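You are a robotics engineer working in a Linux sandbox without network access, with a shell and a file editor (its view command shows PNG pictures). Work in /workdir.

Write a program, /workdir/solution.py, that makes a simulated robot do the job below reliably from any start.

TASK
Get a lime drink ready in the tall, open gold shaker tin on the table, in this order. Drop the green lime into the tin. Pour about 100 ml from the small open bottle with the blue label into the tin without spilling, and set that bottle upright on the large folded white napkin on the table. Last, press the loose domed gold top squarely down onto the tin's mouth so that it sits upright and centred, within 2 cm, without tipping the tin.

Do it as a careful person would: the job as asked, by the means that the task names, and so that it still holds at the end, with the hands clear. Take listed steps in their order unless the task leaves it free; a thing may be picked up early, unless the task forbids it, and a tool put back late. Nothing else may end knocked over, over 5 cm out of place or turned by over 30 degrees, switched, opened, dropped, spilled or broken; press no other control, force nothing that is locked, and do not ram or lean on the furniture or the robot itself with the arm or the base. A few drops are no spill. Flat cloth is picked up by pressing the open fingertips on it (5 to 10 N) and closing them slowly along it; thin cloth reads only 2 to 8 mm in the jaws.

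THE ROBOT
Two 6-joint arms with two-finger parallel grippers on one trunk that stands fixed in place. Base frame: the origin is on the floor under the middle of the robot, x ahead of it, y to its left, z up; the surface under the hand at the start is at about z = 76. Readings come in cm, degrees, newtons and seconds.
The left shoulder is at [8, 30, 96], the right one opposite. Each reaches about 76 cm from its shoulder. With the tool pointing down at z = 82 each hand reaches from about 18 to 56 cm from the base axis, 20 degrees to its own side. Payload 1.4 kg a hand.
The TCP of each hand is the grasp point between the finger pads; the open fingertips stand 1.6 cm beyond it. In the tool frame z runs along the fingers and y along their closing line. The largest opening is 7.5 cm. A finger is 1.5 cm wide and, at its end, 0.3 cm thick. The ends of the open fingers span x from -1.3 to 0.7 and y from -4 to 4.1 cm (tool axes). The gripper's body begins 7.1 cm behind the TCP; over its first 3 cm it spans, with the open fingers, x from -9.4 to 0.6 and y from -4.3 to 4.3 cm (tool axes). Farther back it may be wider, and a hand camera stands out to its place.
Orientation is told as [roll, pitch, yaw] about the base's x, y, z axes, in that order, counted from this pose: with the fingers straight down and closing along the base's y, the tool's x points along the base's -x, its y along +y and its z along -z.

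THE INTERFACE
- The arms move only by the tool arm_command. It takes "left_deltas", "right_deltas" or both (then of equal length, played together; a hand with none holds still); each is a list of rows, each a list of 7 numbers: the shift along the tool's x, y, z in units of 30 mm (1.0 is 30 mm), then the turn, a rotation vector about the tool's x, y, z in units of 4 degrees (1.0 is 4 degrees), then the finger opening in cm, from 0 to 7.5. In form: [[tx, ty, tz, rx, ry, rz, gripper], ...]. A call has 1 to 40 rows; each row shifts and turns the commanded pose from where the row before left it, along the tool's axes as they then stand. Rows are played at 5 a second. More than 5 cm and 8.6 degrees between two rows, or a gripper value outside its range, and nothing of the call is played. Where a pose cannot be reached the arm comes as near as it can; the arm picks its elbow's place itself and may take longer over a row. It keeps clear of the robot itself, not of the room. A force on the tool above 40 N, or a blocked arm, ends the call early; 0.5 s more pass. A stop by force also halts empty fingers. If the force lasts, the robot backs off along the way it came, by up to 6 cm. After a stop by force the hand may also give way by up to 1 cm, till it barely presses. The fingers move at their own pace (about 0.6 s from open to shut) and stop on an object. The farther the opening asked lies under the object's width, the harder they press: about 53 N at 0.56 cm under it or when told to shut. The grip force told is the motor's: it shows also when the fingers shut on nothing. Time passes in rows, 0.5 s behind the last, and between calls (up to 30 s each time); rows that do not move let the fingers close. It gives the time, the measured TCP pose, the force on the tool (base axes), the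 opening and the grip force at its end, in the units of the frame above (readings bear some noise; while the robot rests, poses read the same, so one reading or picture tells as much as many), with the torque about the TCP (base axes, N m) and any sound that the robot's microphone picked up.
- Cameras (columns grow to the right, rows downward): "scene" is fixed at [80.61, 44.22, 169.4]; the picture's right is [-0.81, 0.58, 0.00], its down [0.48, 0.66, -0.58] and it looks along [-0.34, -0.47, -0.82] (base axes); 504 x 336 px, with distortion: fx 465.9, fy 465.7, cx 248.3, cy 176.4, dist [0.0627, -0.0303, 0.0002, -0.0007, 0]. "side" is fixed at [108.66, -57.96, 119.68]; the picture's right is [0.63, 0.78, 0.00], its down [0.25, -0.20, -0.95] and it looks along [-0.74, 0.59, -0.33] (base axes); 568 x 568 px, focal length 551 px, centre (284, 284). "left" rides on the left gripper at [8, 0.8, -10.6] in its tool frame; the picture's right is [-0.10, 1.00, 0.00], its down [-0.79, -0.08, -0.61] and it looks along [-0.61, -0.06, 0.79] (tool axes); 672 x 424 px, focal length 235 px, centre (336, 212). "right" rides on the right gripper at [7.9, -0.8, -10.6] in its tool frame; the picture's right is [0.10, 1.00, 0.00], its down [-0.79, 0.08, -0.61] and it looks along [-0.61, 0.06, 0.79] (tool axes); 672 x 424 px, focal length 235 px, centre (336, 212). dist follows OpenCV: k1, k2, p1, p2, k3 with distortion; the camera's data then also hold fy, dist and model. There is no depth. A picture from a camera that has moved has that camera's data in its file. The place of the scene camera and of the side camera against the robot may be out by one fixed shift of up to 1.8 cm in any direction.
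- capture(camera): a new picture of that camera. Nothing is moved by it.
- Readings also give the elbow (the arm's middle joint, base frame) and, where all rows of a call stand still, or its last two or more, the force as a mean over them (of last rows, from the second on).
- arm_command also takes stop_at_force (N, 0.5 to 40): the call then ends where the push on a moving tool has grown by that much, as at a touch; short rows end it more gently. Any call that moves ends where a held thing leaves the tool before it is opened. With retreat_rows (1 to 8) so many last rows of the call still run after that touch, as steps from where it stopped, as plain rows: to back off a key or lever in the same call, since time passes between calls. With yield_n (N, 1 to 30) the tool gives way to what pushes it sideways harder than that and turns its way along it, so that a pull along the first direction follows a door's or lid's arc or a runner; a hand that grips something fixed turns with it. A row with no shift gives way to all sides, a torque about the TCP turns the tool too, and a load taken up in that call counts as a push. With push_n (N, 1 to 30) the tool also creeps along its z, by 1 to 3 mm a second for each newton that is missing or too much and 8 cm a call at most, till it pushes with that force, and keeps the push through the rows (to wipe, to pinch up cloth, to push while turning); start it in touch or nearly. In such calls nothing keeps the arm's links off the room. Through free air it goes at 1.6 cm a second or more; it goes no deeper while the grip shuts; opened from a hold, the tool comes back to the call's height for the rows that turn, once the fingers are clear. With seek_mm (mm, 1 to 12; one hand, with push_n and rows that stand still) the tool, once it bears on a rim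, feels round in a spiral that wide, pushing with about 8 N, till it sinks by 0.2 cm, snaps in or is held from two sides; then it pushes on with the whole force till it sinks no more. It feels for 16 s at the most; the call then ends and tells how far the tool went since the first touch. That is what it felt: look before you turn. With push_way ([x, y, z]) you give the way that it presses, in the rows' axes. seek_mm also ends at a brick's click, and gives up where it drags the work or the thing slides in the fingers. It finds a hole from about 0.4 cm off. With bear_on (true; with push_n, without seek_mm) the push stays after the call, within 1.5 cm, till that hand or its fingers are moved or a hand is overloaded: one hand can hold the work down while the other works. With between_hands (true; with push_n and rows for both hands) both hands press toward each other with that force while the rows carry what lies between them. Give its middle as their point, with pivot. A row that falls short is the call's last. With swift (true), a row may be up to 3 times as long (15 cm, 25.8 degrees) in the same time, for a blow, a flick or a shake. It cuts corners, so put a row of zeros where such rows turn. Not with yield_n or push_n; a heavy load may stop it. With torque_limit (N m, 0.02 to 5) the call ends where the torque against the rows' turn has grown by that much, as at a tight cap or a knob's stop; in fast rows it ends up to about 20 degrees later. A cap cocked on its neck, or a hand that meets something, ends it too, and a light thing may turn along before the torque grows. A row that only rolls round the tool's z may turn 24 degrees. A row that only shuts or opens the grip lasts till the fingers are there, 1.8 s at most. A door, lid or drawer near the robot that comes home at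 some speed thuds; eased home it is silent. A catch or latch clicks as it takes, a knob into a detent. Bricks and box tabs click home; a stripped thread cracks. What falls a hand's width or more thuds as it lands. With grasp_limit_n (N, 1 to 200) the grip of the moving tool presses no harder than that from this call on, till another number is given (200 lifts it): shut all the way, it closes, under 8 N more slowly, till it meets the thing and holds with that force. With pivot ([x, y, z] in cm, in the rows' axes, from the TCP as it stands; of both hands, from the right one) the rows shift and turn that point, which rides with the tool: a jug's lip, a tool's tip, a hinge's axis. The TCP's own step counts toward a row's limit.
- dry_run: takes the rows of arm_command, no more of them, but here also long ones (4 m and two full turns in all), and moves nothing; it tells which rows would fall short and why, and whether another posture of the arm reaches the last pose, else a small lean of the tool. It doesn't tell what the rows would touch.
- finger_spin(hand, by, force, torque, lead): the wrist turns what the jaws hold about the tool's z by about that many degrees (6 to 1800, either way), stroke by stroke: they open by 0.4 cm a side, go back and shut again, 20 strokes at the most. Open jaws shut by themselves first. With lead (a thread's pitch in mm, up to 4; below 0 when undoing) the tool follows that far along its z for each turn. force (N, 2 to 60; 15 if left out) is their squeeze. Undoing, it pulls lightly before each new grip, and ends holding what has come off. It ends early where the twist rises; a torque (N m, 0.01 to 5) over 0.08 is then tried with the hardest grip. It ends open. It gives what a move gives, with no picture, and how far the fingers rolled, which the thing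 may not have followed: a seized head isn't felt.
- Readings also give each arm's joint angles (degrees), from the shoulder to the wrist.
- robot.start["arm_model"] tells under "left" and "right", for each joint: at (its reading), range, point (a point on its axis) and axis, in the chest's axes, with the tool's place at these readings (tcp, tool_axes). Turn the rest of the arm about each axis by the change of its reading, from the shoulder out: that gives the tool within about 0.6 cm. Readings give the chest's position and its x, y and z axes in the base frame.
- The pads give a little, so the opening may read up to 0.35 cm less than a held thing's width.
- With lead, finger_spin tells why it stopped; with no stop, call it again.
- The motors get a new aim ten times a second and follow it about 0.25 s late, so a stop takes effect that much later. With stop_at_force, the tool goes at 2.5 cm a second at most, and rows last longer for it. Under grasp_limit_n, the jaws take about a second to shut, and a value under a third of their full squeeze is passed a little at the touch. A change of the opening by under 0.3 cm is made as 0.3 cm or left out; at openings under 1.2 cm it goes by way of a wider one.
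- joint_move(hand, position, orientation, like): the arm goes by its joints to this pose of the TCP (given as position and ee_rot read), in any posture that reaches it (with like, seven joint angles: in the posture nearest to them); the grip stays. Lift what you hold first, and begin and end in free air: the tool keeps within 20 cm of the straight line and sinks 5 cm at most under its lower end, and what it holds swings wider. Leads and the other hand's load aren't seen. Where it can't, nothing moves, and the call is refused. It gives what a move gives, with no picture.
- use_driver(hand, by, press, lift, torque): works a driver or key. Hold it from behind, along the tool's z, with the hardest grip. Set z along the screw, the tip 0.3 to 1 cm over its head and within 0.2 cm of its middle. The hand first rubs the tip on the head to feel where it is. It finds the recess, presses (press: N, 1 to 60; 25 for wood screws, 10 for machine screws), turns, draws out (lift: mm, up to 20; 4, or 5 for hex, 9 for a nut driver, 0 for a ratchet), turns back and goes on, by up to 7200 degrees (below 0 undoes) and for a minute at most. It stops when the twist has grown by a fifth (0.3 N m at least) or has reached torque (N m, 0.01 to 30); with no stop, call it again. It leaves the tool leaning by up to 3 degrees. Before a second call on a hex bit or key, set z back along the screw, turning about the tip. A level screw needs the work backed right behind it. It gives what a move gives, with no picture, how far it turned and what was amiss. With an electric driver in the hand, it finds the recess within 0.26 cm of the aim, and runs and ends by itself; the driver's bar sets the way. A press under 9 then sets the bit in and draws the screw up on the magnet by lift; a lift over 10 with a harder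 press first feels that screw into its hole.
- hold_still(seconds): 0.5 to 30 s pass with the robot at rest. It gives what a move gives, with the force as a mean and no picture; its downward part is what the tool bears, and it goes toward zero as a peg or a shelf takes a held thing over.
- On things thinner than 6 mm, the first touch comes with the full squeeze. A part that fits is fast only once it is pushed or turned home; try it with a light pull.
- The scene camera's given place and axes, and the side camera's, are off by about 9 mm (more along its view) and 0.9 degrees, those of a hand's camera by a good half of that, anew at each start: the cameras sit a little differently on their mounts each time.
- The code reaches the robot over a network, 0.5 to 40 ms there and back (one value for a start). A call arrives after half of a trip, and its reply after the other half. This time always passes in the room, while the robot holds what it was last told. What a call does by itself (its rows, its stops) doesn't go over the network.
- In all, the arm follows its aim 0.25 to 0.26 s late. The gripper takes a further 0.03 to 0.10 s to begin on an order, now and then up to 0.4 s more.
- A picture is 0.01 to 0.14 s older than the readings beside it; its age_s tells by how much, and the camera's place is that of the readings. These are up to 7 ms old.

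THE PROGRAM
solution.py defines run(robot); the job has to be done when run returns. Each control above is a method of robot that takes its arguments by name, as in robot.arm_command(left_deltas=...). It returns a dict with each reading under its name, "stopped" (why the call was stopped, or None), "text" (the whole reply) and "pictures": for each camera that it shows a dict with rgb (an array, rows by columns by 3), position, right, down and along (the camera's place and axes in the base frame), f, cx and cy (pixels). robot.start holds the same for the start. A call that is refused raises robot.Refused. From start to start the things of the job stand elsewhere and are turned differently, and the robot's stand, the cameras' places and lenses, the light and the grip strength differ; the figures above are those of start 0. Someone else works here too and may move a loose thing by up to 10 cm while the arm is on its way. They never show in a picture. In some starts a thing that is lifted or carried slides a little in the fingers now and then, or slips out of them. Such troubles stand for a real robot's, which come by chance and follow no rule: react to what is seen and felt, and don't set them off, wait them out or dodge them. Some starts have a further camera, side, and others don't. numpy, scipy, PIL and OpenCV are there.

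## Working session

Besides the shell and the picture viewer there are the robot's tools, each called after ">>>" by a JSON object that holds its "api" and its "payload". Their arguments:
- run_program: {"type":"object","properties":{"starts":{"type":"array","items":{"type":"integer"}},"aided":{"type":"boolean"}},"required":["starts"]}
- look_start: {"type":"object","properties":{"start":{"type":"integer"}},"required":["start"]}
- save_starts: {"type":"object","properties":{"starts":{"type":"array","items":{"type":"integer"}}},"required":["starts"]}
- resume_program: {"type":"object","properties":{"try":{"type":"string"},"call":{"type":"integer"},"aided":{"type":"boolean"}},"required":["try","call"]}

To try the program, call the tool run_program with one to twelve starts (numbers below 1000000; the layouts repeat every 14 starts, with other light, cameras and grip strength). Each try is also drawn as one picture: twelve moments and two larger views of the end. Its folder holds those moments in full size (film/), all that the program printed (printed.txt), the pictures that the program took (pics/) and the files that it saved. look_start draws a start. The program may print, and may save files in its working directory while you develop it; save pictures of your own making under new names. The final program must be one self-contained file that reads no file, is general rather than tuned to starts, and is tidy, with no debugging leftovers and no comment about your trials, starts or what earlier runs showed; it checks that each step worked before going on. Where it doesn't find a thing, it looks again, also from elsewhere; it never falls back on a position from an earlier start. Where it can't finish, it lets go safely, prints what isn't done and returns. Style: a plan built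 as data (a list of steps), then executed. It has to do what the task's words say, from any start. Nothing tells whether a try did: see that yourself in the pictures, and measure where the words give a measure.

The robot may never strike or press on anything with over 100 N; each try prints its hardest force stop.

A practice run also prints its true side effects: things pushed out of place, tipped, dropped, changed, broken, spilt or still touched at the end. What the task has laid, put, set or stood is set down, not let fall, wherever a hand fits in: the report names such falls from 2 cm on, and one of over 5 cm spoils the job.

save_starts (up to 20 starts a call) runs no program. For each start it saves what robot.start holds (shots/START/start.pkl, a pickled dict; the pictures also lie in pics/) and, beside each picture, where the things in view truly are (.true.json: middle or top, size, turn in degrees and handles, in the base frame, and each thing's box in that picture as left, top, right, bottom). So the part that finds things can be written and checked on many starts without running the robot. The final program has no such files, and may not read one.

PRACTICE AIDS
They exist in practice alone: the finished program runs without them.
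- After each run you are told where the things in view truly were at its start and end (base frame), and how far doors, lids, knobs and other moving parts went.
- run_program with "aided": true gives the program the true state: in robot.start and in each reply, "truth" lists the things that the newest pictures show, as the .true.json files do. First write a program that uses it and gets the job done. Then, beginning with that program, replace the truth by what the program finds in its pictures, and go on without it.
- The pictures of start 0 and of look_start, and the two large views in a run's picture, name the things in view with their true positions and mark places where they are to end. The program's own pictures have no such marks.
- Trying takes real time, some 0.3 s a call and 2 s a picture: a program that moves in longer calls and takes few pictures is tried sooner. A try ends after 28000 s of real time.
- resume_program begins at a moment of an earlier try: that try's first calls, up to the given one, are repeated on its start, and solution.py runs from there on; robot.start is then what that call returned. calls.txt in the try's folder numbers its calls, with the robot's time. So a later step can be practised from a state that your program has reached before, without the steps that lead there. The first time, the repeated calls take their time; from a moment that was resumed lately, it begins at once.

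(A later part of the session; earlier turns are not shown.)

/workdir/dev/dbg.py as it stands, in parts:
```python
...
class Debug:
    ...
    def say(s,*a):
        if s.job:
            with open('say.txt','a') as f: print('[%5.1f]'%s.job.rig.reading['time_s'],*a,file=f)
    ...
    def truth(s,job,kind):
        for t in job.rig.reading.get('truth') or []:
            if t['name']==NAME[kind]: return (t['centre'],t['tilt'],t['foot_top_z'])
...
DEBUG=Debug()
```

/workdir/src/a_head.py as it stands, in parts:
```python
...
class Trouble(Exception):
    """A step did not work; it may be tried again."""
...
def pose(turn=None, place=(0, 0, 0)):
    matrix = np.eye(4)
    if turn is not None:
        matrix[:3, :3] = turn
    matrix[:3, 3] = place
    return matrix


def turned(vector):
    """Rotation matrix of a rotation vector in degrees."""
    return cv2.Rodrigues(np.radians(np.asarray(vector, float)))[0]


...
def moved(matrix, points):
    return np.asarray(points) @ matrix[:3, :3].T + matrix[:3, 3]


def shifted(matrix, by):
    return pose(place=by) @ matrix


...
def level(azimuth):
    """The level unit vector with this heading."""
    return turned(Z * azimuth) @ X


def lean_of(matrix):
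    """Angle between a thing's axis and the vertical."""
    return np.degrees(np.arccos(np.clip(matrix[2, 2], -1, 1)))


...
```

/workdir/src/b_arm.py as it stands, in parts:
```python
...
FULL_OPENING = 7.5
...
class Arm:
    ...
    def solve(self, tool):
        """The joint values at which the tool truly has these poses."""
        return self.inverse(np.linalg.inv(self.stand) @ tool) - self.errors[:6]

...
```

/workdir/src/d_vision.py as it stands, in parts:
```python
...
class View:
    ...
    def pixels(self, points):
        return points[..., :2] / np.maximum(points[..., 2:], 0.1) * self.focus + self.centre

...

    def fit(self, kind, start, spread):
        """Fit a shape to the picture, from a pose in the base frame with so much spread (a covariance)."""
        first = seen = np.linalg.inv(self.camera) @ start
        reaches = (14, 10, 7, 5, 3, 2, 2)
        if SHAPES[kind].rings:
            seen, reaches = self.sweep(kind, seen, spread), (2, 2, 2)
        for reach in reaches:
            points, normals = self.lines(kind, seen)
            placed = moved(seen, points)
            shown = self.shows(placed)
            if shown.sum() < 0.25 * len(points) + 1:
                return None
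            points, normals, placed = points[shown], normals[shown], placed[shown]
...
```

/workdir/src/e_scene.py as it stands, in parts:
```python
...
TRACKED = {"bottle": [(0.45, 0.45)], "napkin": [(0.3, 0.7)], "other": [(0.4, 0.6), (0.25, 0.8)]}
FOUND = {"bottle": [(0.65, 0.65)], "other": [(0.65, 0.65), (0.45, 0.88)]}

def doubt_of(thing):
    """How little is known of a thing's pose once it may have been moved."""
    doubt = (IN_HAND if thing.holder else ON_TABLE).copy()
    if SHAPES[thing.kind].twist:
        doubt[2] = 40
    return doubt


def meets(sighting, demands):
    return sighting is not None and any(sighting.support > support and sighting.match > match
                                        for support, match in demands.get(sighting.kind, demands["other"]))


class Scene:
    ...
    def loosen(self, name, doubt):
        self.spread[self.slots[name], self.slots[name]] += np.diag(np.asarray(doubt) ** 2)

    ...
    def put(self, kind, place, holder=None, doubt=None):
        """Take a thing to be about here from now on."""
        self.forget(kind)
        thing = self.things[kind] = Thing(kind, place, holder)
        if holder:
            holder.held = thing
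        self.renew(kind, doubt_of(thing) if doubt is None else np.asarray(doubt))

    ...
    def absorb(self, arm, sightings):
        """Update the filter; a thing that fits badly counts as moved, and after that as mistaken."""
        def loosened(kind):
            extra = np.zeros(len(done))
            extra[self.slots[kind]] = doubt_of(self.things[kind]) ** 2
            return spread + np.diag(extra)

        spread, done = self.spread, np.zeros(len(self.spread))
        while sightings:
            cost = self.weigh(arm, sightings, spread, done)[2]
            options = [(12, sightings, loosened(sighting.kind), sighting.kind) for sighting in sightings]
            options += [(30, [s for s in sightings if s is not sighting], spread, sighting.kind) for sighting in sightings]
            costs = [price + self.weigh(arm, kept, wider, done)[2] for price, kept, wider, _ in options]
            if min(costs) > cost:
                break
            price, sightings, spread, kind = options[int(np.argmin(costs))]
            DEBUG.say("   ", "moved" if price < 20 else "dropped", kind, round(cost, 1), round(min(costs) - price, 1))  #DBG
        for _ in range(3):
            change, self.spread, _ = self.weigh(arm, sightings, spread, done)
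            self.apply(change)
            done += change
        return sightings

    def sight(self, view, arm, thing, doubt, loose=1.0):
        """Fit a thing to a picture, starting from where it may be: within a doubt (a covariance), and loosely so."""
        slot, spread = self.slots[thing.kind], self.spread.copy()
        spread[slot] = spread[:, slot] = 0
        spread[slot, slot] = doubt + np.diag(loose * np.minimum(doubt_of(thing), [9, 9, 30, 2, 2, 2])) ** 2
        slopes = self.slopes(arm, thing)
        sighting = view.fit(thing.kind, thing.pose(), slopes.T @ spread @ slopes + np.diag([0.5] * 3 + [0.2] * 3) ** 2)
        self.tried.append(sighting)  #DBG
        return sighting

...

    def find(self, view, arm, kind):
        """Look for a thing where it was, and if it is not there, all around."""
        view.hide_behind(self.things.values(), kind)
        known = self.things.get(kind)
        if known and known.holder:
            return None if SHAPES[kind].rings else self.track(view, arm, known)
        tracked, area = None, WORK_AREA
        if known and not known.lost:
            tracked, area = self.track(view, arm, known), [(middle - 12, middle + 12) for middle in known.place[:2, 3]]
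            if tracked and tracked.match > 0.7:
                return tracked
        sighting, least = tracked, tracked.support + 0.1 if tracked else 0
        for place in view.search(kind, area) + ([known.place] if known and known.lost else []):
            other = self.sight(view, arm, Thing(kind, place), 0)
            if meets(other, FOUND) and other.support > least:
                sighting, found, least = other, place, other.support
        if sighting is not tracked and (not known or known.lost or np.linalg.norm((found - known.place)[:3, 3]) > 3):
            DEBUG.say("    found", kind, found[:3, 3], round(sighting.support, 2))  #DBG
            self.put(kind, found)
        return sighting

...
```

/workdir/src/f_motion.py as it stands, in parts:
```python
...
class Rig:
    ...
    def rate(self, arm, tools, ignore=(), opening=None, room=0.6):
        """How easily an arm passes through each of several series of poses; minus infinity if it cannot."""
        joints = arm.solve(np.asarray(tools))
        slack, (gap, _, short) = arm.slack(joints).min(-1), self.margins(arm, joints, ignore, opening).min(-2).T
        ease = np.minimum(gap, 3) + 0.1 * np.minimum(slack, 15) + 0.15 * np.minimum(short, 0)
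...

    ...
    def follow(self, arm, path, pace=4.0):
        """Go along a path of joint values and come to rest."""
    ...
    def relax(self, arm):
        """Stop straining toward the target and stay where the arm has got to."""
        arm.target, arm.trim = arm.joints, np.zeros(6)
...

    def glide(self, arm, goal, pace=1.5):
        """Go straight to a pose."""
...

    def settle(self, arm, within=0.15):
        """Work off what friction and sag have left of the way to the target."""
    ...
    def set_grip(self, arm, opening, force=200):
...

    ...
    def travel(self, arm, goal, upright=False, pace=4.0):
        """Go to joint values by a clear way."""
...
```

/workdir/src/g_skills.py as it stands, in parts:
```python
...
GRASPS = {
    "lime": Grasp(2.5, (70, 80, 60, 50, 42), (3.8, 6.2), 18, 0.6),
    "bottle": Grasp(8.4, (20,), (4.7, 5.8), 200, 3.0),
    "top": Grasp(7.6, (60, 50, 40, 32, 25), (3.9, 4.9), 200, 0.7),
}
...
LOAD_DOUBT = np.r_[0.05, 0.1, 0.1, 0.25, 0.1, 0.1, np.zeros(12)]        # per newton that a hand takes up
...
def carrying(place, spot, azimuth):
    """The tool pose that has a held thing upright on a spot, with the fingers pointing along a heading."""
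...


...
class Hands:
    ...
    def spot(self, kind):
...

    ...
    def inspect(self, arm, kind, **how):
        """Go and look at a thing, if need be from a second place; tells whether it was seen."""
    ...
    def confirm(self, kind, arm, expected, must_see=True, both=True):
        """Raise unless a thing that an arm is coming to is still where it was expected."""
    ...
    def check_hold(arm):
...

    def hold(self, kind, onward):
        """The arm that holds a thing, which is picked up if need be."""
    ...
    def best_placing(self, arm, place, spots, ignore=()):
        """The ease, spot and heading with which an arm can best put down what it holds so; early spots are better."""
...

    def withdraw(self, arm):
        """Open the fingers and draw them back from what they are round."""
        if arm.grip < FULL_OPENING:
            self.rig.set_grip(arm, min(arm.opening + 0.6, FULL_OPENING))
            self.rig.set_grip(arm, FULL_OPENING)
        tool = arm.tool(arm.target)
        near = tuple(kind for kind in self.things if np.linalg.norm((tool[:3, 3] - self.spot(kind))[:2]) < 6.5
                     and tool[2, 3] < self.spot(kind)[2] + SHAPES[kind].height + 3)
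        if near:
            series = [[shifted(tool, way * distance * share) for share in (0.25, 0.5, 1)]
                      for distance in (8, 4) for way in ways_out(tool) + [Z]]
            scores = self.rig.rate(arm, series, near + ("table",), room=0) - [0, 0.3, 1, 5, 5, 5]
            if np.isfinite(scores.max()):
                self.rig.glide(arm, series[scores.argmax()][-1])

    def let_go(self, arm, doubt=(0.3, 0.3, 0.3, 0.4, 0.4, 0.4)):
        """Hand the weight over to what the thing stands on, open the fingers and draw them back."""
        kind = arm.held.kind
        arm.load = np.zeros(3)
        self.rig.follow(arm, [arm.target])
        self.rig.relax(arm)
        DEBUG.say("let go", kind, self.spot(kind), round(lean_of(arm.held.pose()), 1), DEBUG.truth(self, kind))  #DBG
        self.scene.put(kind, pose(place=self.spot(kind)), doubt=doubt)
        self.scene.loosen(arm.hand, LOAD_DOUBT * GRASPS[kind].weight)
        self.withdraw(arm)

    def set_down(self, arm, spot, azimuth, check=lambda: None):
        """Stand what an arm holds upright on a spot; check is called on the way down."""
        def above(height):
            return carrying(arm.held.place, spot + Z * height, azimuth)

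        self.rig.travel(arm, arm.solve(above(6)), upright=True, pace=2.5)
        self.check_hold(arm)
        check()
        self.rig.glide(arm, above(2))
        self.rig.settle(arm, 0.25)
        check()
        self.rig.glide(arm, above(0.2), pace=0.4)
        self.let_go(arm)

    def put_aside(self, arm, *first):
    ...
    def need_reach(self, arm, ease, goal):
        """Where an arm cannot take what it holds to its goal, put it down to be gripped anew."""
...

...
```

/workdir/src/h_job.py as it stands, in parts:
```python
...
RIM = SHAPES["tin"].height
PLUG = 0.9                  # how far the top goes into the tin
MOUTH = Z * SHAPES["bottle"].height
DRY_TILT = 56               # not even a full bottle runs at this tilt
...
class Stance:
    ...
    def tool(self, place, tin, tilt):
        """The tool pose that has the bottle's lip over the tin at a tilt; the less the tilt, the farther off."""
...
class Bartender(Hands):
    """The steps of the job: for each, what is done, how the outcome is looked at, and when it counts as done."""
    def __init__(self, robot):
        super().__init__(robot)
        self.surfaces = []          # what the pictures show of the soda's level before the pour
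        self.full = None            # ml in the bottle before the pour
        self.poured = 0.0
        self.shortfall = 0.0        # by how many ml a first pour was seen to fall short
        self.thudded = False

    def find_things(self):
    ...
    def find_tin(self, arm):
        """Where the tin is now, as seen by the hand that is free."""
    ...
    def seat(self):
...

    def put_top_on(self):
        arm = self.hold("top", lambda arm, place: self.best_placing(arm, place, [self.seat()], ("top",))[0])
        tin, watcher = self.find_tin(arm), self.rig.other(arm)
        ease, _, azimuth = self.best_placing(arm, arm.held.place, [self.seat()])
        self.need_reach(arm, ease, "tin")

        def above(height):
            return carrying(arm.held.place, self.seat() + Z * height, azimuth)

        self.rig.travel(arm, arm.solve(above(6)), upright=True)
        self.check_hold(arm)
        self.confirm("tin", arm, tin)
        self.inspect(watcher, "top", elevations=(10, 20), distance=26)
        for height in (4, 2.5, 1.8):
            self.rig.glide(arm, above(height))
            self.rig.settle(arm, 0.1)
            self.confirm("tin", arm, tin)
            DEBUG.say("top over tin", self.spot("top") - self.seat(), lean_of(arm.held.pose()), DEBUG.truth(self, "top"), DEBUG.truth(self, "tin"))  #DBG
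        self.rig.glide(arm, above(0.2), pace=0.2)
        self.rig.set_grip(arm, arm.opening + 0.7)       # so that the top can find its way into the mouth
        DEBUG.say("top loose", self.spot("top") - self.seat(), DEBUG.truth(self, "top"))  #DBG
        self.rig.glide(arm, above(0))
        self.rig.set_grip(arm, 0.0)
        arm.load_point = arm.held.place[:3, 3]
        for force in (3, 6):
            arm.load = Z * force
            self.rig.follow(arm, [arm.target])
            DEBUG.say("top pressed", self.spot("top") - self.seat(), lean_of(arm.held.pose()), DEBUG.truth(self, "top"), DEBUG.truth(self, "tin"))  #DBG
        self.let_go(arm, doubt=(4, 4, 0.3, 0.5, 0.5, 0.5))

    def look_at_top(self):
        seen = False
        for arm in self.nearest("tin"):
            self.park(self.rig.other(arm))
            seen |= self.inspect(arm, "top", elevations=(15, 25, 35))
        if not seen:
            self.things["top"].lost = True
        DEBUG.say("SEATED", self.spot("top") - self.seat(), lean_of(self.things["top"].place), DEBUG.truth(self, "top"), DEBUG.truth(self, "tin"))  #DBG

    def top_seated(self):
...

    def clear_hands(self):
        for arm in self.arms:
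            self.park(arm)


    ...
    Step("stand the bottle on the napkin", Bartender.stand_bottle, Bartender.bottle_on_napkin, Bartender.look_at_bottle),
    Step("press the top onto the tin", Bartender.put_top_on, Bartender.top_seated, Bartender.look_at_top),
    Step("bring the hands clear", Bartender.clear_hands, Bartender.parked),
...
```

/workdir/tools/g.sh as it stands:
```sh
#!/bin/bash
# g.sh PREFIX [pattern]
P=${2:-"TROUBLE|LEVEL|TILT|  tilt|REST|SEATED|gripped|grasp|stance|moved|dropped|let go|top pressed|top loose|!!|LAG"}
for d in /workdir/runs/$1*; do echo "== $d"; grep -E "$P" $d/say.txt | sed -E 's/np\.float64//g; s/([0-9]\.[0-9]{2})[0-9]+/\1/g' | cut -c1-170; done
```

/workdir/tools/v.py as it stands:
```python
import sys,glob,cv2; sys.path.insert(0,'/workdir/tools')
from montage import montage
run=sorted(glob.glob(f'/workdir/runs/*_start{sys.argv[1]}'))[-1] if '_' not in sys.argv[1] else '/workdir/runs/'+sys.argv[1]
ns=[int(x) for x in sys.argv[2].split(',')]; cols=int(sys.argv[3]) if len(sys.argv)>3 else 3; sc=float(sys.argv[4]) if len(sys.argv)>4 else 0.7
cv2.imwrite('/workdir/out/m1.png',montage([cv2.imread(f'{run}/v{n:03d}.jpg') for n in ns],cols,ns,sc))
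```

>>> {"api": "resume_program", "payload": {"try": "018_start3", "call": 136, "aided": true}}

```text
start 3: the program ran to its end; ended at 522 s after 217 calls; force stops 0; side effects: shaker lid is still touched; picture: runs/020_start3/film.png
truly, at the start (base frame, cm): lime middle [34.5, -2.9, 78.3], turned -127.0 degrees; cocktail shaker middle [51.3, -0.1, 83.1], turned 19.0 degrees; soda water bottle middle [41.5, -19.2, 84.1], turned -164.0 degrees; folded napkin middle [69.2, -16.1, 76.3], turned 85.0 degrees; shaker top middle [50.4, 22.4, 80.6], turned 180.0 degrees; dip dish middle [62.0, -36.0, 78.0], turned -90.0 degrees; record brush middle [64.0, 30.0, 77.1], turned -98.0 degrees; coaster middle [64.0, 44.0, 76.3], turned -80.0 degrees; tumbler middle [63.0, -51.0, 80.6], turned -90.0 degrees; coaster middle [64.0, 56.0, 76.3], turned -90.0 degrees; wine glass middle [76.0, -46.0, 86.2], turned -90.0 degrees; foil capsule middle [76.9, -17.9, 97.9], turned 90.0 degrees; screw cap middle [77.1, -10.3, 90.0], turned 90.0 degrees; whisky bottle middle [83.5, 26.5, 91.1], turned -102.0 degrees; whisky bottle middle [83.0, 38.5, 94.3], turned -80.0 degrees
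truly, at the end (base frame, cm): cocktail shaker middle [51.5, 0.0, 83.1], turned 19.0 degrees; soda water bottle middle [70.7, -16.8, 84.7], turned 156.0 degrees; folded napkin middle [69.2, -16.1, 76.3], turned 85.0 degrees; shaker top middle [51.4, 0.3, 95.9], turned 161.0 degrees; screw cap middle [76.2, -2.6, 97.5], turned 90.0 degrees; screw cap middle [75.3, -2.6, 112.7], turned 90.0 degrees; screw cap middle [77.1, -10.3, 90.0], turned 90.0 degrees; foil capsule middle [78.4, -10.3, 105.1], turned 90.0 degrees; foil capsule middle [76.9, -17.9, 97.9], turned 90.0 degrees; screw cap middle [76.2, -17.9, 112.7], turned 90.0 degrees; screw cap middle [76.2, -10.3, 120.2], turned 90.0 degrees; booklet middle [86.6, 7.8, 85.5], turned 0.0 degrees; record brush middle [64.0, 30.0, 77.1], turned -98.0 degrees; wine list middle [87.4, 6.3, 85.5], its own corners [[78.3, 6.4, 76.4], [96.5, 6.4, 76.4], [96.5, 6.6, 94.6], [78.3, 6.7, 94.6]], 4% lying open; booklet middle [87.2, 9.2, 85.5], turned 0.0 degrees; bottle stopper middle [83.5, 26.5, 100.9], turned -102.0 degrees
(0, 0) | wall [0.2 0.  0.8] ('T', [0.9, 0.1], 9, 89.4, 0) | open [0.2 0.  0.7] ('T', [0.0, 0.0], 0, 89.2, 0) | shut [0.  0.  0.1] ('T', [-0.1, 0.1], 0, 89.2, 0)
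(0.3, 0) | wall [ 0.4 -0.   0.9] ('T', [1.1, -0.0], 11, 89.2, 1) | open [0.4 0.  0.8] ('T', [0.0, 0.0], 0, 89.2, 0) | shut [-0.  -0.   0.1] ('T', [-0.0, -0.1], 0, 89.2, 0)
(-0.3, 0) | wall [ 0.3 -0.   0.6] ('T', [0.9, -0.0], 10, 89.0, 0) | open [0.2 0.  0.7] ('T', [0.0, 0.0], 0, 89.2, 0) | shut [0. 0. 0.] ('T', [0.1, -0.1], 0, 89.2, 0)
(0, 0.3) | wall [0.4 0.3 0.6] ('T', [0.8, 0.2], 9, 89.1, 1) | open [0.4 0.3 0.7] ('T', [0.1, 0.1], 0, 89.2, 0) | shut [ 0. -0.  0.] ('T', [0.1, -0.1], 0, 89.2, 0)
(0, -0.3) | wall [ 0.5 -0.2  0.7] ('T', [0.8, -0.3], 9, 89.0, 1) | open [ 0.4 -0.3  0.8] ('T', [0.1, -0.1], 0, 89.2, 0) | shut [-0.   0.   0.1] ('T', [0.0, -0.2], 0, 89.2, 0)
(0.2, 0.3) | wall [0.6 0.3 0.8] ('T', [0.8, 0.1], 8, 89.4, 1) | open [0.5 0.3 1.1] ('T', [0.0, 0.0], 0, 89.2, 0) | shut [ 0.1 -0.  -0. ] ('T', [0.0, 0.0], 0, 89.2, 0)
(-0.3, -0.3) | wall [ 0.2 -0.2  0.5] ('T', [0.7, -0.2], 8, 89.1, 0) | open [ 0.3 -0.1  0.4] ('T', [-0.1, -0.1], 0, 89.2, 0) | shut [0.1 0.  0.1] ('T', [-0.0, -0.1], 1, 89.2, 0)
```

```bash
cd /workdir && grep -E "nap" runs/018_start3/say.txt | sed -E 's/(tin|top|lim|bot)\[[^]]*\](\/[0-9]+:[0-9]+)?//g; s/(tin|top|lim|bot) [0-9.]+\/[0-9.]+//g; s/ +/ /g' | cut -c1-110 | head -52; python3 tools/v.py 018_start3 2,3,13,14,30,45 3 0.8
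```

```text
[ 8.2] look 1 l | nap 0.19/0.36 nap 0.21/0.66 nap 0.32/0.73
[ 8.2] found napkin [ 69.2 -14.8 76. ] 0.68
[ 8.2] look 2 r nap[ 0.5 0.9 -0.1] | nap 0.29/0.72 nap 0.34/0.34
[ 14.4] moved napkin 69.7 6.3
[ 14.4] look 3 l nap[ 3.9 0.4 -0.1] | nap 0.43/0.74
[ 19.6] found napkin [ 68.7 -16.15 76. ] 0.85
[ 19.6] look 4 r nap[-0. 0.5 -0.1] | nap 0.49/0.57 nap 0.20/0.22 nap 0.09/0.09
[ 24.6] look 5 l | nap 0.18/0.67 nap 0.28/0.74 nap 0.15/0.39 
[ 29.7] look 6 r nap[ 0. 0.3 -0.1] | 
[ 36.1] look 7 r nap[-0.1 0.2 -0.1] | 
[ 39.9] look 8 r nap[-0. 0.2 -0.1] | 
[ 42.8] look 9 r nap[ 0.1 0.2 -0.1] | 
[ 45.4] look 10 r nap[ 0.1 0.2 -0.1] | 
[ 47.5] look 11 r nap[ 0.1 0.2 -0.1] | 
[ 51.9] look 12 r nap[ 0.1 0.2 -0.1] | 
[ 63.1] look 13 r nap[ 0.2 0.1 -0.1] | 
[ 66.8] moved napkin 4164.2 18.8
[ 66.8] look 14 l nap[ 0.2 -0.2 -0.1] | nap 0.42/0.64 nap 0.41/0.62 nap 0.12/0.16 
[ 75.9] look 16 l | nap 0.17/0.55 nap 0.37/0.69 nap 0.30/0.41
[ 80.7] look 17 r | nap 0.30/0.86 nap 0.14/0.48
[ 80.7] look 18 l | nap 0.38/0.70 nap 0.26/0.41
[ 91.6] look 19 l | nap 0.15/0.56 nap 0.27/0.40 nap 0.37/0.69
[ 91.6] look 20 r nap[-0.1 -0.2 -0.1] | 
[ 96.9] look 21 r nap[-0.1 -0.2 -0.1] | 
[ 99.8] look 22 r nap[-0.1 -0.2 -0.1] | nap 0.31/0.74
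[102.7] look 23 r nap[ 0. -0.2 -0.1] | 
[105.2] look 24 r nap[ 0. -0.1 -0.1] | 
[110.3] look 25 r nap[ 0.1 -0.2 -0.1] | 
[112.8] look 26 r nap[ 0.1 -0.2 -0.1] | 
[115.4] look 27 r nap[ 0.1 -0.2 -0.1] | 
[117.4] look 28 r nap[ 0.1 -0.2 -0.1] | 
[120.3] look 29 r nap[ 0.1 -0.2 -0.1] | 
[129.5] moved napkin 84.2 0.7
[129.5] look 30 r nap[ 3.4 -0.3 -0.1] | 
[132.7] look 31 l | nap 0.13/0.33
[143.6] look 33 l | nap 0.15/0.44
[149.4] look 34 r | nap 0.08/0.25
[149.4] look 35 l | nap 0.22/0.58
[194.6] look 39 l | nap 0.19/0.68 nap 0.37/0.69 nap 0.29/0.41
[198.9] look 40 r | nap 0.24/0.75 nap 0.26/0.79 nap 0.23/0.57 nap 0.07/0.16
[198.9] look 41 l | nap 0.19/0.68 nap 0.29/0.41 nap 0.39/0.72
[214.3] look 42 r | nap 0.37/0.49 nap 0.46/0.84 nap 0.06/0.09 nap 0.24/0.56 
[214.3] look 43 r | nap 0.33/0.44 nap 0.44/0.81 nap 0.36/0.47 nap 0.08/0.12 
[217.1] look 44 r | nap 0.31/0.36 nap 0.63/0.72 nap 0.33/0.39 nap 0.14/0.16
[219.1] moved napkin 3260.8 8.6
[219.1] look 45 r nap[ 0.2 -0.2 -0.1] | nap 0.31/0.36 nap 0.38/0.45 nap 0.10/0.13
[226.7] look 46 l | nap 0.27/0.64 nap 0.25/0.60 nap 0.26/0.65 nap 0.29/0.63
[230.4] moved napkin 40.9 2.6
[230.4] look 47 l nap[ 3.3 -0.9 -0.1] | 
[237.1] look 48 l | nap 0.27/0.84 nap 0.27/0.84 nap 0.27/0.84 nap 0.27/0.38 
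[241.8] look 49 l nap[ 3.4 -0.9 -0.1] | nap 0.33/0.73 
[244.2] look 50 l nap[ 3.3 -0.8 -0.1] | 
```

View /workdir/out/m1.png

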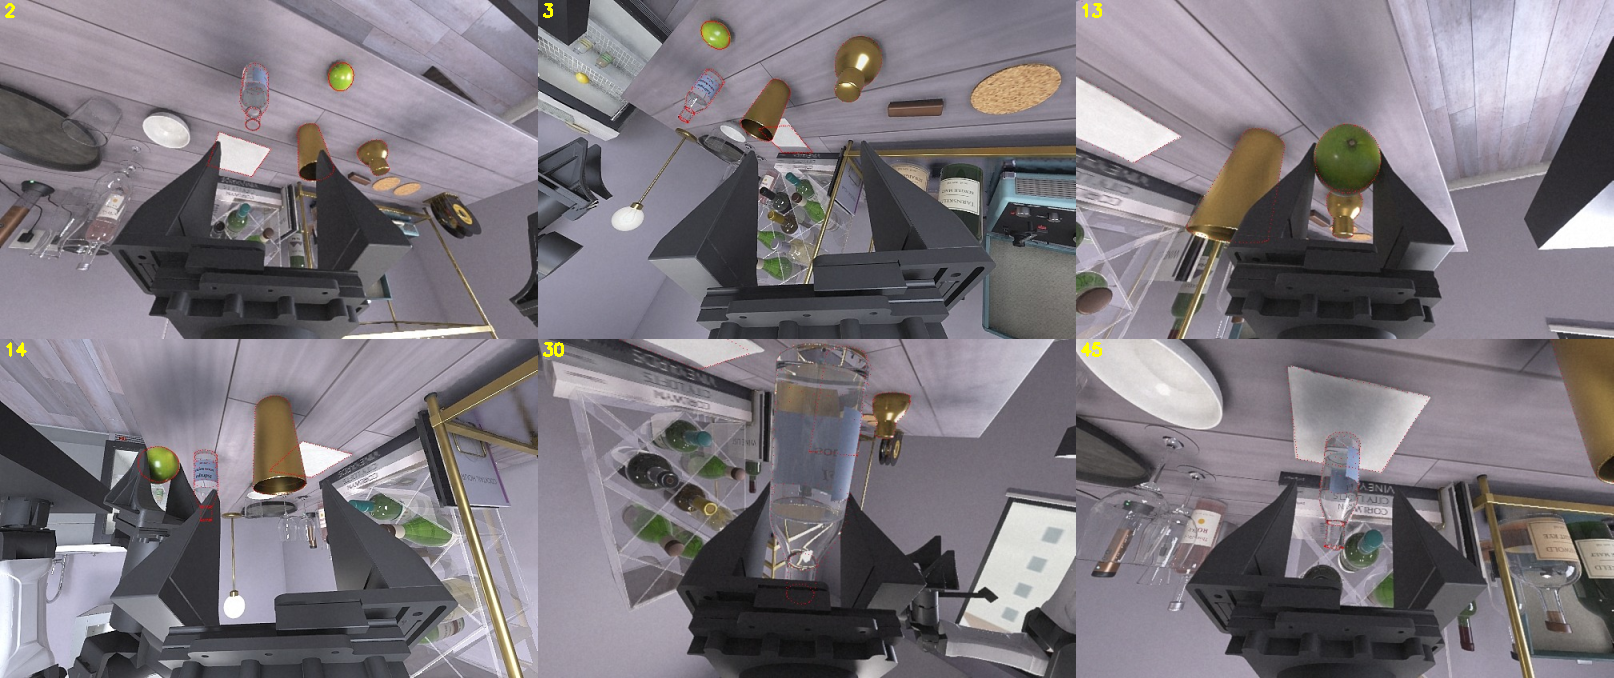

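```bash
cd /workdir && cat > tools/ed.py <<'E'
def sub(f,a,b):
    f='/workdir/src/'+f; s=open(f).read(); assert s.count(a)==1,(f,a,s.count(a)); open(f,'w').write(s.replace(a,b))
def cut(f,a,b,new):
    f='/workdir/src/'+f; s=open(f).read(); i=s.index(a); j=s.index(b,i); open(f,'w').write(s[:i]+new+s[j:])
E
python3 - <<'E'
import sys; sys.path.insert(0,'/workdir/tools')
from ed import *
f='d_vision.py'
sub(f,'''    def fit(self, kind, start, spread):
        """Fit a shape to the picture, from a pose in the base frame with so much spread (a covariance)."""
        first = seen = np.linalg.inv(self.camera) @ start
        reaches = (14, 10, 7, 5, 3, 2, 2)
''','''    def fit(self, kind, start, spread, reaches):
        """Fit a shape to the picture, from a pose in the base frame with so much spread (a covariance).

        Each round looks for edges within one of the reaches, which are in pixels.
        """
        first = seen = np.linalg.inv(self.camera) @ start
''')
f='e_scene.py'
cut(f,'    def sight(self','    def find(self','''    def sight(self, view, arm, thing, doubt, loose=True):
        """Fit a thing to a picture, from where it is within a doubt (a covariance); with loose, it may have shifted."""
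        slot, spread = self.slots[thing.kind], self.spread.copy()
        spread[slot] = spread[:, slot] = 0
        spread[slot, slot] = doubt + loose * np.diag(np.minimum(doubt_of(thing), [9, 9, 30, 2, 2, 2]) ** 2)
        slopes = self.slopes(arm, thing)
        spread = slopes.T @ spread @ slopes + np.diag([0.5] * 3 + [0.2] * 3) ** 2
        sighting = view.fit(thing.kind, thing.pose(), spread, (14, 10, 7, 5, 3, 2, 2) if loose else (4, 3, 2, 2))
        self.tried.append(sighting)  #DBG
        return sighting

    def track(self, view, arm, thing):
        """A sighting of a thing where it was, or near there if that fits clearly better; None if neither will do."""
        doubt = self.spread[self.slots[thing.kind], self.slots[thing.kind]]
        sighting = self.sight(view, arm, thing, doubt, loose=False)
        if not sighting or sighting.match < 0.9:
            other = self.sight(view, arm, thing, doubt)
            if not sighting or other and other.match > sighting.match + 0.1:
                sighting = other
        return sighting if meets(sighting, TRACKED) else None

''')
sub(f,'''        """Update the filter; a thing that fits badly counts as moved, and after that as mistaken."""''','''        """Update the filter; a thing that fits badly counts as moved if it is held or well seen, else as mistaken."""''')
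sub(f,'''            options = [(12, sightings, loosened(sighting.kind), sighting.kind) for sighting in sightings]
''','''            options = [(12, sightings, loosened(sighting.kind), sighting.kind) for sighting in sightings
                       if self.things[sighting.kind].holder or meets(sighting, FOUND)]
''')
sub(f,'''FOUND = {"bottle": [(0.65, 0.65)], "other": [(0.65, 0.65), (0.45, 0.88)]}''','''FOUND = {"bottle": [(0.65, 0.65)], "napkin": [(0.65, 0.65)], "other": [(0.65, 0.65), (0.45, 0.88)]}''')
f='g_skills.py'
cut(f,'    def let_go(self','    def set_down(self','''    def let_go(self, arm, spot, doubt):
        """Hand the weight over to what the thing is to stand on, and open the fingers."""
        kind = arm.held.kind
        arm.load = np.zeros(3)
        self.rig.follow(arm, [arm.target])
        self.rig.relax(arm)
        DEBUG.say("let go", kind, self.spot(kind), round(lean_of(arm.held.pose()), 1), DEBUG.truth(self, kind))  #DBG
        self.scene.put(kind, pose(place=spot), doubt=doubt)
        self.scene.loosen(arm.hand, LOAD_DOUBT * GRASPS[kind].weight)
        self.open_hand(arm)

''')
sub(f,'''    def withdraw(self, arm):
        """Open the fingers and draw them back from what they are round."""
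        if arm.grip < FULL_OPENING:
            self.rig.set_grip(arm, min(arm.opening + 0.6, FULL_OPENING))
            self.rig.set_grip(arm, FULL_OPENING)
''','''    def open_hand(self, arm):
        if arm.grip < FULL_OPENING:
            self.rig.set_grip(arm, min(arm.opening + 0.6, FULL_OPENING))
            self.rig.set_grip(arm, FULL_OPENING)

    def withdraw(self, arm):
        """Open the fingers and draw them back from what they are round."""
        self.open_hand(arm)
''')
sub(f,'''        self.let_go(arm)
''','''        self.let_go(arm, (*self.spot(arm.held.kind)[:2], spot[2]), doubt=(0.3, 0.3, 0.3, 0.4, 0.4, 0.2))
        self.withdraw(arm)
''')
f='h_job.py'
cut(f,'    def put_top_on(self','    def look_at_top(self','''    def hooking(self, place, azimuth, side, inside, height):
        """The tool pose that has the top aslant, its lowest edge so far inside the tin's wall and over its rim."""
        low = side * level(azimuth)
        edge = self.spot("tin") + Z * (RIM + height) + low * (PLUG_RADIUS - inside)
        return pose(turned(np.cross(Z, low) * SLANT), edge) @ carrying(place, -low * PLUG_RADIUS, azimuth)

    def put_top_on(self):
        """The top fits too closely to go in square: one edge goes in first, up to the wall, and the rest follows."""
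        arm = self.hold("top", lambda arm, place: self.best_placing(arm, place, [self.seat()], ("top",))[0])
        tin, place = self.find_tin(arm), arm.held.place
        ease, _, azimuth = self.best_placing(arm, place, [self.seat()])
        self.need_reach(arm, ease, "tin")
        side = max((-1, 1), key=lambda side: self.rig.rate(
            arm, [[self.hooking(place, azimuth, side, 0, height) for height in (3, 0)]], ("load",))[0] - 0.2 * side)
        self.rig.travel(arm, arm.solve(carrying(place, self.seat() + Z * 6, azimuth)), upright=True)
        self.check_hold(arm)
        self.confirm("tin", arm, tin)
        self.inspect(self.rig.other(arm), "top", elevations=(20, 10), distance=32)
        for inside, height in ((0.5, 2.8), (0.5, 1.0), (0.5, -0.5), (-0.15, -0.5)):
            self.rig.glide(arm, self.hooking(arm.held.place, azimuth, side, inside, height), 1.5 if height > 0 else 0.3)
            self.rig.settle(arm, 0.12)
            if height > 0:
                self.confirm("tin", arm, tin)
            DEBUG.say("top over tin", side, self.spot("top") - self.seat(), lean_of(arm.held.pose()), DEBUG.truth(self, "top"), DEBUG.truth(self, "tin"))  #DBG
        self.scene.loosen("tin", (0, 0, 0, 0.1, 0.1, 0))
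        upright = carrying(arm.held.place, self.seat(), azimuth)
        self.scene.put("top", pose(place=self.seat()), doubt=(3, 3, 0.3, 0.3, 0.3, 0.3))
        self.open_hand(arm)
        self.rig.relax(arm)
        self.rig.glide(arm, upright, pace=0.5)
        self.rig.settle(arm)
        self.press_top(arm)

    def press_top(self, arm):
        """With the open fingers round its cap: grip the top and press it straight down."""
        self.pressed = False
        self.confirm("top", arm, self.seat())
        DEBUG.say("top loose", self.spot("top") - self.seat(), lean_of(self.things["top"].place), DEBUG.truth(self, "top"))  #DBG
        if not self.top_seated():
            raise Trouble("the top has caught on the rim")
        self.rig.set_grip(arm, 0.0)
        gripped = GRASPS["top"].widths[0] < arm.opening < GRASPS["top"].widths[1]
        arm.load_point = moved(np.linalg.inv(arm.tool()), self.seat())
        try:
            for share in (0.5, 1, 0) if gripped else ():
                arm.load = Z * PRESS * share
                self.rig.follow(arm, [arm.target])
                DEBUG.say("top pressed", self.rig.reading[arm.hand + "_ft_force"], DEBUG.truth(self, "top"), DEBUG.truth(self, "tin"))  #DBG
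        finally:
            arm.load = np.zeros(3)
            self.rig.relax(arm)
        self.pressed = gripped
        self.scene.loosen("top", (3, 3, 0, 0.3, 0.3, 0.3))
        self.withdraw(arm)

''')
sub(f,'''    def clear_hands(self):''','''    def top_on(self):
        return self.pressed and self.top_seated()

    def clear_hands(self):''')
sub(f,"Bartender.put_top_on, Bartender.top_seated,","Bartender.put_top_on, Bartender.top_on,")
sub(f,"        self.thudded = False\n","        self.thudded = self.pressed = False\n")
sub(f,'''PLUG = 0.9                  # how far the top goes into the tin
''','''PLUG, PLUG_RADIUS = 0.9, 4.0        # of the part of the top that goes into the tin
SLANT = 8                   # at which it is put in
PRESS = 8.0                 # N
''')
E
python3 tools/build.py dev/dbg.py; sed -i 's/top pressed|top loose/top pressed|top loose|top over/' tools/g.sh
```

```text
solution.py 1752 lines
```

>>> {"api": "run_program", "payload": {"starts": [3,4,7,8], "aided": true}}

```text
start 3: the program ran to its end; ended at 332 s after 200 calls; force stops 0; side effects: none; picture: runs/021_start3/film.png
truly, at the start (base frame, cm): lime middle [34.5, -2.9, 78.3], turned -127.0 degrees; cocktail shaker middle [51.3, -0.1, 83.1], turned 19.0 degrees; soda water bottle middle [41.5, -19.2, 84.1], turned -164.0 degrees; folded napkin middle [69.2, -16.1, 76.3], turned 85.0 degrees; shaker top middle [50.4, 22.4, 80.6], turned 180.0 degrees; dip dish middle [62.0, -36.0, 78.0], turned -90.0 degrees; record brush middle [64.0, 30.0, 77.1], turned -98.0 degrees; coaster middle [64.0, 44.0, 76.3], turned -80.0 degrees; tumbler middle [63.0, -51.0, 80.6], turned -90.0 degrees; coaster middle [64.0, 56.0, 76.3], turned -90.0 degrees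; wine glass middle [76.0, -46.0, 86.2], turned -90.0 degrees; foil capsule middle [76.9, -17.9, 97.9], turned 90.0 degrees; screw cap middle [77.1, -10.3, 90.0], turned 90.0 degrees; whisky bottle middle [83.5, 26.5, 91.1], turned -102.0 degrees; whisky bottle middle [83.0, 38.5, 94.3], turned -80.0 degrees
truly, at the end (base frame, cm): lime middle [51.6, 0.0, 79.7], turned -126.0 degrees; cocktail shaker middle [51.5, 0.1, 83.1], turned 19.0 degrees; soda water bottle middle [68.0, -16.3, 84.7], turned 162.0 degrees; folded napkin middle [69.2, -16.1, 76.3], turned 85.0 degrees; shaker top middle [51.6, 0.0, 93.8], turned 156.0 degrees; screw cap middle [76.2, -17.9, 112.7], turned 90.0 degrees
About 103 of 169 ml have been poured.
The drink is ready.

start 4: the program ran to its end; ended at 318 s after 195 calls; force stops 0; side effects: none; picture: runs/021_start4/film.png
truly, at the start (base frame, cm): lime middle [47.3, 15.7, 78.3], turned -131.0 degrees; cocktail shaker middle [48.0, -4.9, 83.1], turned -146.0 degrees; soda water bottle middle [44.0, -20.9, 84.1], turned 54.0 degrees; folded napkin middle [77.0, -18.6, 76.3], turned -161.0 degrees; shaker top middle [60.0, 10.7, 80.6], turned -174.0 degrees; dip dish middle [72.0, -41.0, 78.0], turned -90.0 degrees; record brush middle [74.0, 25.0, 77.1], turned -98.0 degrees; coaster middle [74.0, 39.0, 76.3], turned -80.0 degrees; middle table drawer middle [61.3, -5.0, 63.9], slid to 0.0 (shut 0.0, open 33.0); coaster middle [74.0, 51.0, 76.3], turned -90.0 degrees; tumbler middle [73.0, -56.0, 80.6], turned -90.0 degrees
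truly, at the end (base frame, cm): lime middle [47.8, -5.0, 79.7], turned 143.0 degrees; cocktail shaker middle [47.9, -4.9, 83.1], turned -146.0 degrees; soda water bottle middle [76.7, -18.5, 84.7], turned 53.0 degrees; folded napkin middle [77.0, -18.6, 76.3], turned -160.0 degrees; shaker top middle [47.9, -5.0, 93.8], turned 163.0 degrees
truly, parts that move: middle table drawer slides from 0 (shut) to 330 (open) mm: 0 at the start, 0 to 0 on the way, 0 at the end; left table drawer slides from 0 (shut) to 330 (open) mm: 0 at the start, 0 to 0 on the way, 0 at the end
About 110 of 170 ml have been poured.
The drink is ready.

start 7: the program ran to its end; ended at 368 s after 225 calls; force stops 0; side effects: shaker tipped; shaker was pushed out of place; mixer is still touched; picture: runs/021_start7/film.png
truly, at the start (base frame, cm): lime middle [50.9, 13.1, 78.3], turned -98.0 degrees; cocktail shaker middle [44.9, 0.5, 83.1], turned -84.0 degrees; soda water bottle middle [51.2, -24.8, 84.1], turned 70.0 degrees; folded napkin middle [70.4, -10.9, 76.3], turned 62.0 degrees; shaker top middle [65.3, 8.6, 80.6], turned -88.0 degrees; dip dish middle [67.0, -36.0, 78.0], turned -90.0 degrees; record brush middle [69.0, 30.0, 77.1], turned -98.0 degrees; coaster middle [69.0, 44.0, 76.3], turned -80.0 degrees; tumbler middle [68.0, -51.0, 80.6], turned -90.0 degrees; coaster middle [69.0, 56.0, 76.3], turned -90.0 degrees; wine glass middle [81.0, -46.0, 86.2], turned -90.0 degrees; foil capsule middle [81.9, -17.9, 97.9], turned 90.0 degrees
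truly, at the end (base frame, cm): lime middle [47.2, -2.5, 78.5], turned 152.0 degrees; cocktail shaker middle [46.0, -1.2, 79.6], turned -117.0 degrees; soda water bottle middle [46.7, -25.2, 88.2], turned 79.0 degrees; folded napkin middle [70.4, -10.9, 76.3], turned 62.0 degrees; shaker top middle [65.3, 8.6, 80.6], turned -88.0 degrees; dip dish middle [67.0, -36.0, 78.0], turned -90.0 degrees; foil capsule middle [81.9, -17.9, 97.9], turned 90.0 degrees; screw cap middle [82.1, -10.3, 90.0], turned 90.0 degrees; tumbler middle [68.0, -51.0, 80.6], turned -90.0 degrees; screw cap middle [81.2, -17.9, 112.7], turned 90.0 degrees; foil capsule middle [83.4, -10.3, 105.1], turned 90.0 degrees; screw cap middle [81.2, -2.6, 97.5], turned 90.0 degrees; wine glass middle [81.0, -46.0, 86.2], turned -90.0 degrees; screw cap middle [80.3, -2.6, 112.7], turned 90.0 degrees; screw cap middle [81.2, -10.3, 120.2], turned 90.0 degrees
truly, parts that move: middle table drawer slides from 0 (shut) to 330 (open) mm: 0 at the start, 0 to 0 on the way, 0 at the end
Could not yet pour 100 ml into the tin: the tin cannot be seen.
Could not yet pour 100 ml into the tin: the tin cannot be found.
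Could not yet pour 100 ml into the tin: the tin cannot be found.
Could not yet pour 100 ml into the tin: the tin cannot be found.
Could not yet pour 100 ml into the tin: the tin cannot be found.
Could not yet pour 100 ml into the tin: the tin cannot be found.
Not done: pour 100 ml into the tin; stand the bottle on the napkin; press the top onto the tin; bring the hands clear.

start 8: the program ran to its end; ended at 348 s after 215 calls; force stops 0; side effects: none; picture: runs/021_start8/film.png
truly, at the start (base frame, cm): lime middle [42.8, 4.9, 78.3], turned 28.0 degrees; cocktail shaker middle [52.0, 5.0, 83.1], turned -90.0 degrees; soda water bottle middle [42.1, -16.6, 84.1], turned 48.0 degrees; folded napkin middle [70.5, -3.1, 76.3], turned -164.0 degrees; shaker top middle [53.4, 26.3, 80.6], turned -127.0 degrees; dip dish middle [67.0, -31.0, 78.0], turned -90.0 degrees; record brush middle [69.0, 35.0, 77.1], turned -98.0 degrees; tumbler middle [68.0, -46.0, 80.6], turned -90.0 degrees; coaster middle [69.0, 49.0, 76.3], turned -80.0 degrees; wine glass middle [81.0, -41.0, 86.2], turned -90.0 degrees; coaster middle [69.0, 61.0, 76.3], turned -90.0 degrees
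truly, at the end (base frame, cm): lime middle [52.0, 5.3, 78.9], turned 1.0 degrees; cocktail shaker middle [52.0, 5.0, 83.1], turned -90.0 degrees; soda water bottle middle [69.4, -3.6, 84.7], turned 65.0 degrees; folded napkin middle [70.5, -3.1, 76.3], turned -164.0 degrees; shaker top middle [52.0, 4.9, 93.8], turned -153.0 degrees
truly, parts that move: middle table drawer slides from 0 (shut) to 330 (open) mm: 0 at the start, 0 to 0 on the way, 0 at the end; right table drawer slides from 0 (shut) to 330 (open) mm: 0 at the start, 0 to 0 on the way, 0 at the end
About 97 of 204 ml have been poured.
Could not yet press the top onto the tin: the top is no longer where it was.
The drink is ready.
```

```bash
cd /workdir && sed -E 's/np\.float64//g' runs/021_start7/say.txt | awk '/read|LEVEL|gripped lime/{p=1} p' | cut -c1-190 | head -48; tail -3 runs/021_start7/say.txt | cut -c1-200
```

```text
[ 51.0] gripped lime 5.12 off centre [ 0.28 -0.03 -0.09] square 0.28
[ 57.6] look 13 l tin[-0.1 -0.  -0. ] top[0.  0.  0.1] lim[-0.3  0.2  0.2]/4:2 | lim 0.55/0.71 lim 0.55/0.74 nap 0.26/1.00 nap 0.09/0.25
[ 60.9] look 14 r tin[-0.1 -0.  -0. ] nap[ 0.1 -0.1 -0.1] | lim 0.29/0.64 lim 0.32/0.68
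[ 69.3] look 15 l tin[-0.1 -0.  -0. ] bot[-0.1 -0.2  0. ] lim[-0.2 -0.1 -0.1]/46:45 | lim 0.52/0.72 nap 0.10/0.24 nap 0.24/0.73 nap 0.25/0.64 bot 0.56/0.71 bot 0.56/0.71
[ 69.3] look 16 r tin[-0.1 -0.  -0. ] top[ 0.1 -0.   0.1] nap[ 0.1 -0.1 -0.1] bot[-0.2 -0.2  0. ] | bot 0.64/0.65 bot 0.64/0.65 bot 0.64/0.65 bot 0.63/0.65
[ 73.7] look 17 l tin[-0.1 -0.1 -0. ] nap[ 0.1 -0.1 -0.1] bot[-0.1 -0.2 -0. ] | top 0.39/0.70 top 0.41/0.73 top 0.41/0.73 top 0.26/0.48 lim 0.39/0.57 lim 0.38/0.56
[ 73.7] look 18 r tin[-0.1 -0.1 -0. ] top[ 0.1 -0.   0.1] nap[ 0.1 -0.1 -0.1] bot[-0.1 -0.3 -0. ] | bot 0.68/0.68 bot 0.66/0.66 bot 0.66/0.66 bot 0.66/0.66
[ 73.7] !! ['heard: thud']
[ 84.2] look 19 l tin[-0.1  0.1 -0. ] top[ 0.1 -0.   0.1] nap[ 0.1 -0.1 -0.1] | 
[ 84.2] look 20 r tin[-0.1  0.1 -0. ] top[ 0.1 -0.   0.1] nap[ 0.1 -0.1 -0.1] bot[-0.2 -0.2  0. ] | bot 0.69/0.69 bot 0.67/0.67 bot 0.67/0.67 bot 0.68/0.68
[ 89.9] look 21 r top[0.1 0.  0.1] nap[ 0.2 -0.1 -0.1] bot[-0.1 -0.2 -0. ] | 
[ 92.8] look 22 r tin[-0.1  0.1 -0. ] top[0.1 0.  0.1] nap[ 0.1 -0.1 -0.1] bot[-0.1 -0.2 -0. ] | top 0.74/0.74 bot 0.73/0.73 bot 0.69/0.69
[ 95.7] look 23 r tin[-0.   0.1 -0. ] nap[ 0.2 -0.1 -0.1] bot[-0.1 -0.2 -0. ] | top 0.13/0.37 top 0.13/0.37 top 0.13/0.37
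[ 95.7] LEVEL 196.80609280174474 0.6210608308669384 [((197.0), (0.62)), ((198.0), (0.7)), ((197.0), (0.96))]
[ 99.2] look 24 r tin[-0.   0.1 -0. ] top[0.2 0.  0.1] nap[ 0.2 -0.1 -0.1] bot[-0.  -0.2  0. ] | 
[ 99.2] grasp bottle right 6 20 [-0.99 -0.11  0.12]
[105.8] look 25 r tin[ 0.   0.1 -0. ] top[0.2 0.  0.1] nap[ 0.2 -0.1 -0.1] bot[-0.1 -0.2 -0. ] | tin 0.51/0.73 tin 0.51/0.73 nap 0.47/0.65 bot 0.74/0.74 bot 0.74/0.74
[108.2] look 26 r tin[-0.   0.1 -0. ] top[0.2 0.  0.1] nap[ 0.2 -0.1 -0.1] bot[-0.1 -0.2 -0. ] | bot 0.75/0.75
[110.4] look 27 r tin[-0.   0.1 -0. ] top[0.2 0.  0.1] nap[ 0.2 -0.1 -0.1] bot[-0.2 -0.1 -0. ] | top 0.75/0.75 bot 0.71/0.71 bot 0.71/0.71
[112.4] look 28 r top[0.2 0.  0.1] nap[ 0.2 -0.1 -0.1] bot[-0.3 -0.1 -0. ] | top 0.72/0.72 top 0.70/0.70
[118.7] look 29 r top[0.2 0.  0.1] nap[ 0.2 -0.1 -0.1] bot[-0.3 -0.  -0. ] | top 0.69/0.69 top 0.69/0.69 top 0.71/0.71 top 0.43/0.43 top 0.67/0.67 bot 0.69/0.74 bot 0.69/0.74
[121.0] gripped bottle 5.33 off centre [-0.24 -0.05 -0.06] square -0.09
[127.8] look 30 r top[0.2 0.  0.1] nap[ 0.2 -0.1 -0.1] | top 0.62/0.72 top 0.62/0.72
[130.8] look 31 l tin[-0.   0.1 -0. ] top[0.1 0.  0.1] nap[ 0.2 -0.1 -0.1] | 
[133.6] stance Stance(azimuth=(18.083303710589874), course=(-71.91669628941013), height=6) 38.083303710589874
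[141.5] look 32 r  | tin 0.00/0.00 tin 0.00/0.00 top 0.38/0.71 top 0.36/0.68 top 0.37/0.71 top 0.40/0.70
[141.5] look 33 l top[0.1 0.  0.1] | tin 0.11/0.23 tin 0.11/0.24 tin 0.12/0.15 nap 0.26/0.93 nap 0.29/0.64
[148.2] look 34 l top[0.2 0.  0.1] nap[ 0.2 -0.1 -0.1] | tin 0.07/0.12 tin 0.05/0.09 tin 0.07/0.12 tin 0.08/0.12
[154.5] TROUBLE pour 100 ml into the tin the tin cannot be seen
[166.4] look 35 l top[0.2 0.  0.1] nap[ 0.2 -0.1 -0.1] | tin 0.10/0.10 tin 0.12/0.12 tin 0.11/0.13
[168.5] look 36 l top[0.2 0.  0.1] nap[ 0.2 -0.1 -0.1] | tin 0.04/0.04 tin 0.06/0.07 tin 0.06/0.15
[168.5] look 37 r top[0.2 0.  0.1] | top 0.56/0.69 top 0.55/0.67 top 0.19/0.28 nap 0.24/0.77 nap 0.24/0.80 nap 0.13/0.31 nap 0.36/0.40 nap 0.19/0.58
[171.7] look 38 l top[0.2 0.  0.1] nap[ 0.2 -0.1 -0.1] | tin 0.22/0.50 tin 0.15/0.15 tin 0.15/0.32 tin 0.13/0.14
[174.1] look 39 l top[0.2 0.  0.1] nap[ 0.2 -0.1 -0.1] | tin 0.09/0.09 tin 0.16/0.16 tin 0.09/0.09
[178.7] look 40 l top[0.2 0.  0.1] nap[ 0.2 -0.1 -0.1] | tin 0.09/0.30 tin 0.16/0.16 tin 0.15/0.32 tin 0.09/0.09
[184.0] look 41 l top[0.2 0.  0.1] nap[ 0.2 -0.1 -0.1] | tin 0.06/0.12 tin 0.16/0.16
[189.5] look 42 l top[0.2 0.  0.1] nap[ 0.2 -0.1 -0.1] | tin 0.15/0.17 tin 0.06/0.17 tin 0.28/0.30 tin 0.23/0.28
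[195.0] look 43 l top[0.2 0.  0.1] nap[ 0.2 -0.1 -0.1] | tin 0.15/0.15 tin 0.13/0.13 tin 0.23/0.23
[200.7] look 44 l top[0.2 0.  0.1] nap[ 0.2 -0.1 -0.1] | tin 0.10/0.10 tin 0.04/0.13 tin 0.13/0.13 tin 0.10/0.13
[203.6] TROUBLE pour 100 ml into the tin the tin cannot be found
[205.8] look 45 l top[0.2 0.  0.1] nap[ 0.2 -0.1 -0.1] | tin 0.20/0.43 tin 0.16/0.16 tin 0.13/0.15
[208.1] look 46 l top[0.2 0.  0.1] nap[ 0.2 -0.1 -0.1] | tin 0.07/0.07 tin 0.21/0.21 tin 0.08/0.08
[212.7] look 47 l top[0.2 0.  0.1] nap[ 0.2 -0.1 -0.1] | tin 0.08/0.24 tin 0.16/0.16 tin 0.15/0.38 tin 0.09/0.09
[218.0] look 48 l top[0.2 0.  0.1] nap[ 0.2 -0.1 -0.1] | tin 0.19/0.19 tin 0.13/0.13
[223.4] look 49 l top[0.2 0.  0.1] nap[ 0.2 -0.1 -0.1] | tin 0.20/0.25 tin 0.14/0.16 tin 0.15/0.31 tin 0.20/0.24
[228.9] look 50 l top[0.2 0.  0.1] nap[ 0.2 -0.1 -0.1] | tin 0.19/0.19 tin 0.14/0.14 tin 0.09/0.19 tin 0.23/0.23
[234.6] look 51 l top[0.2 0.  0.1] nap[ 0.2 -0.1 -0.1] | tin 0.14/0.14 tin 0.04/0.12 tin 0.14/0.14 tin 0.06/0.08
[237.5] TROUBLE pour 100 ml into the tin the tin cannot be found
[363.0] LAG right [ 0.08 -1.54 -0.99 -5.   -0.17 -0.13]
[364.1] LAG right [-0.09 -1.37 -0.94 -5.11  0.02 -0.06]
[364.1] !! ['stopped in row 3 (right hand): the arm was blocked; the commanded pose is now the measured one']
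```

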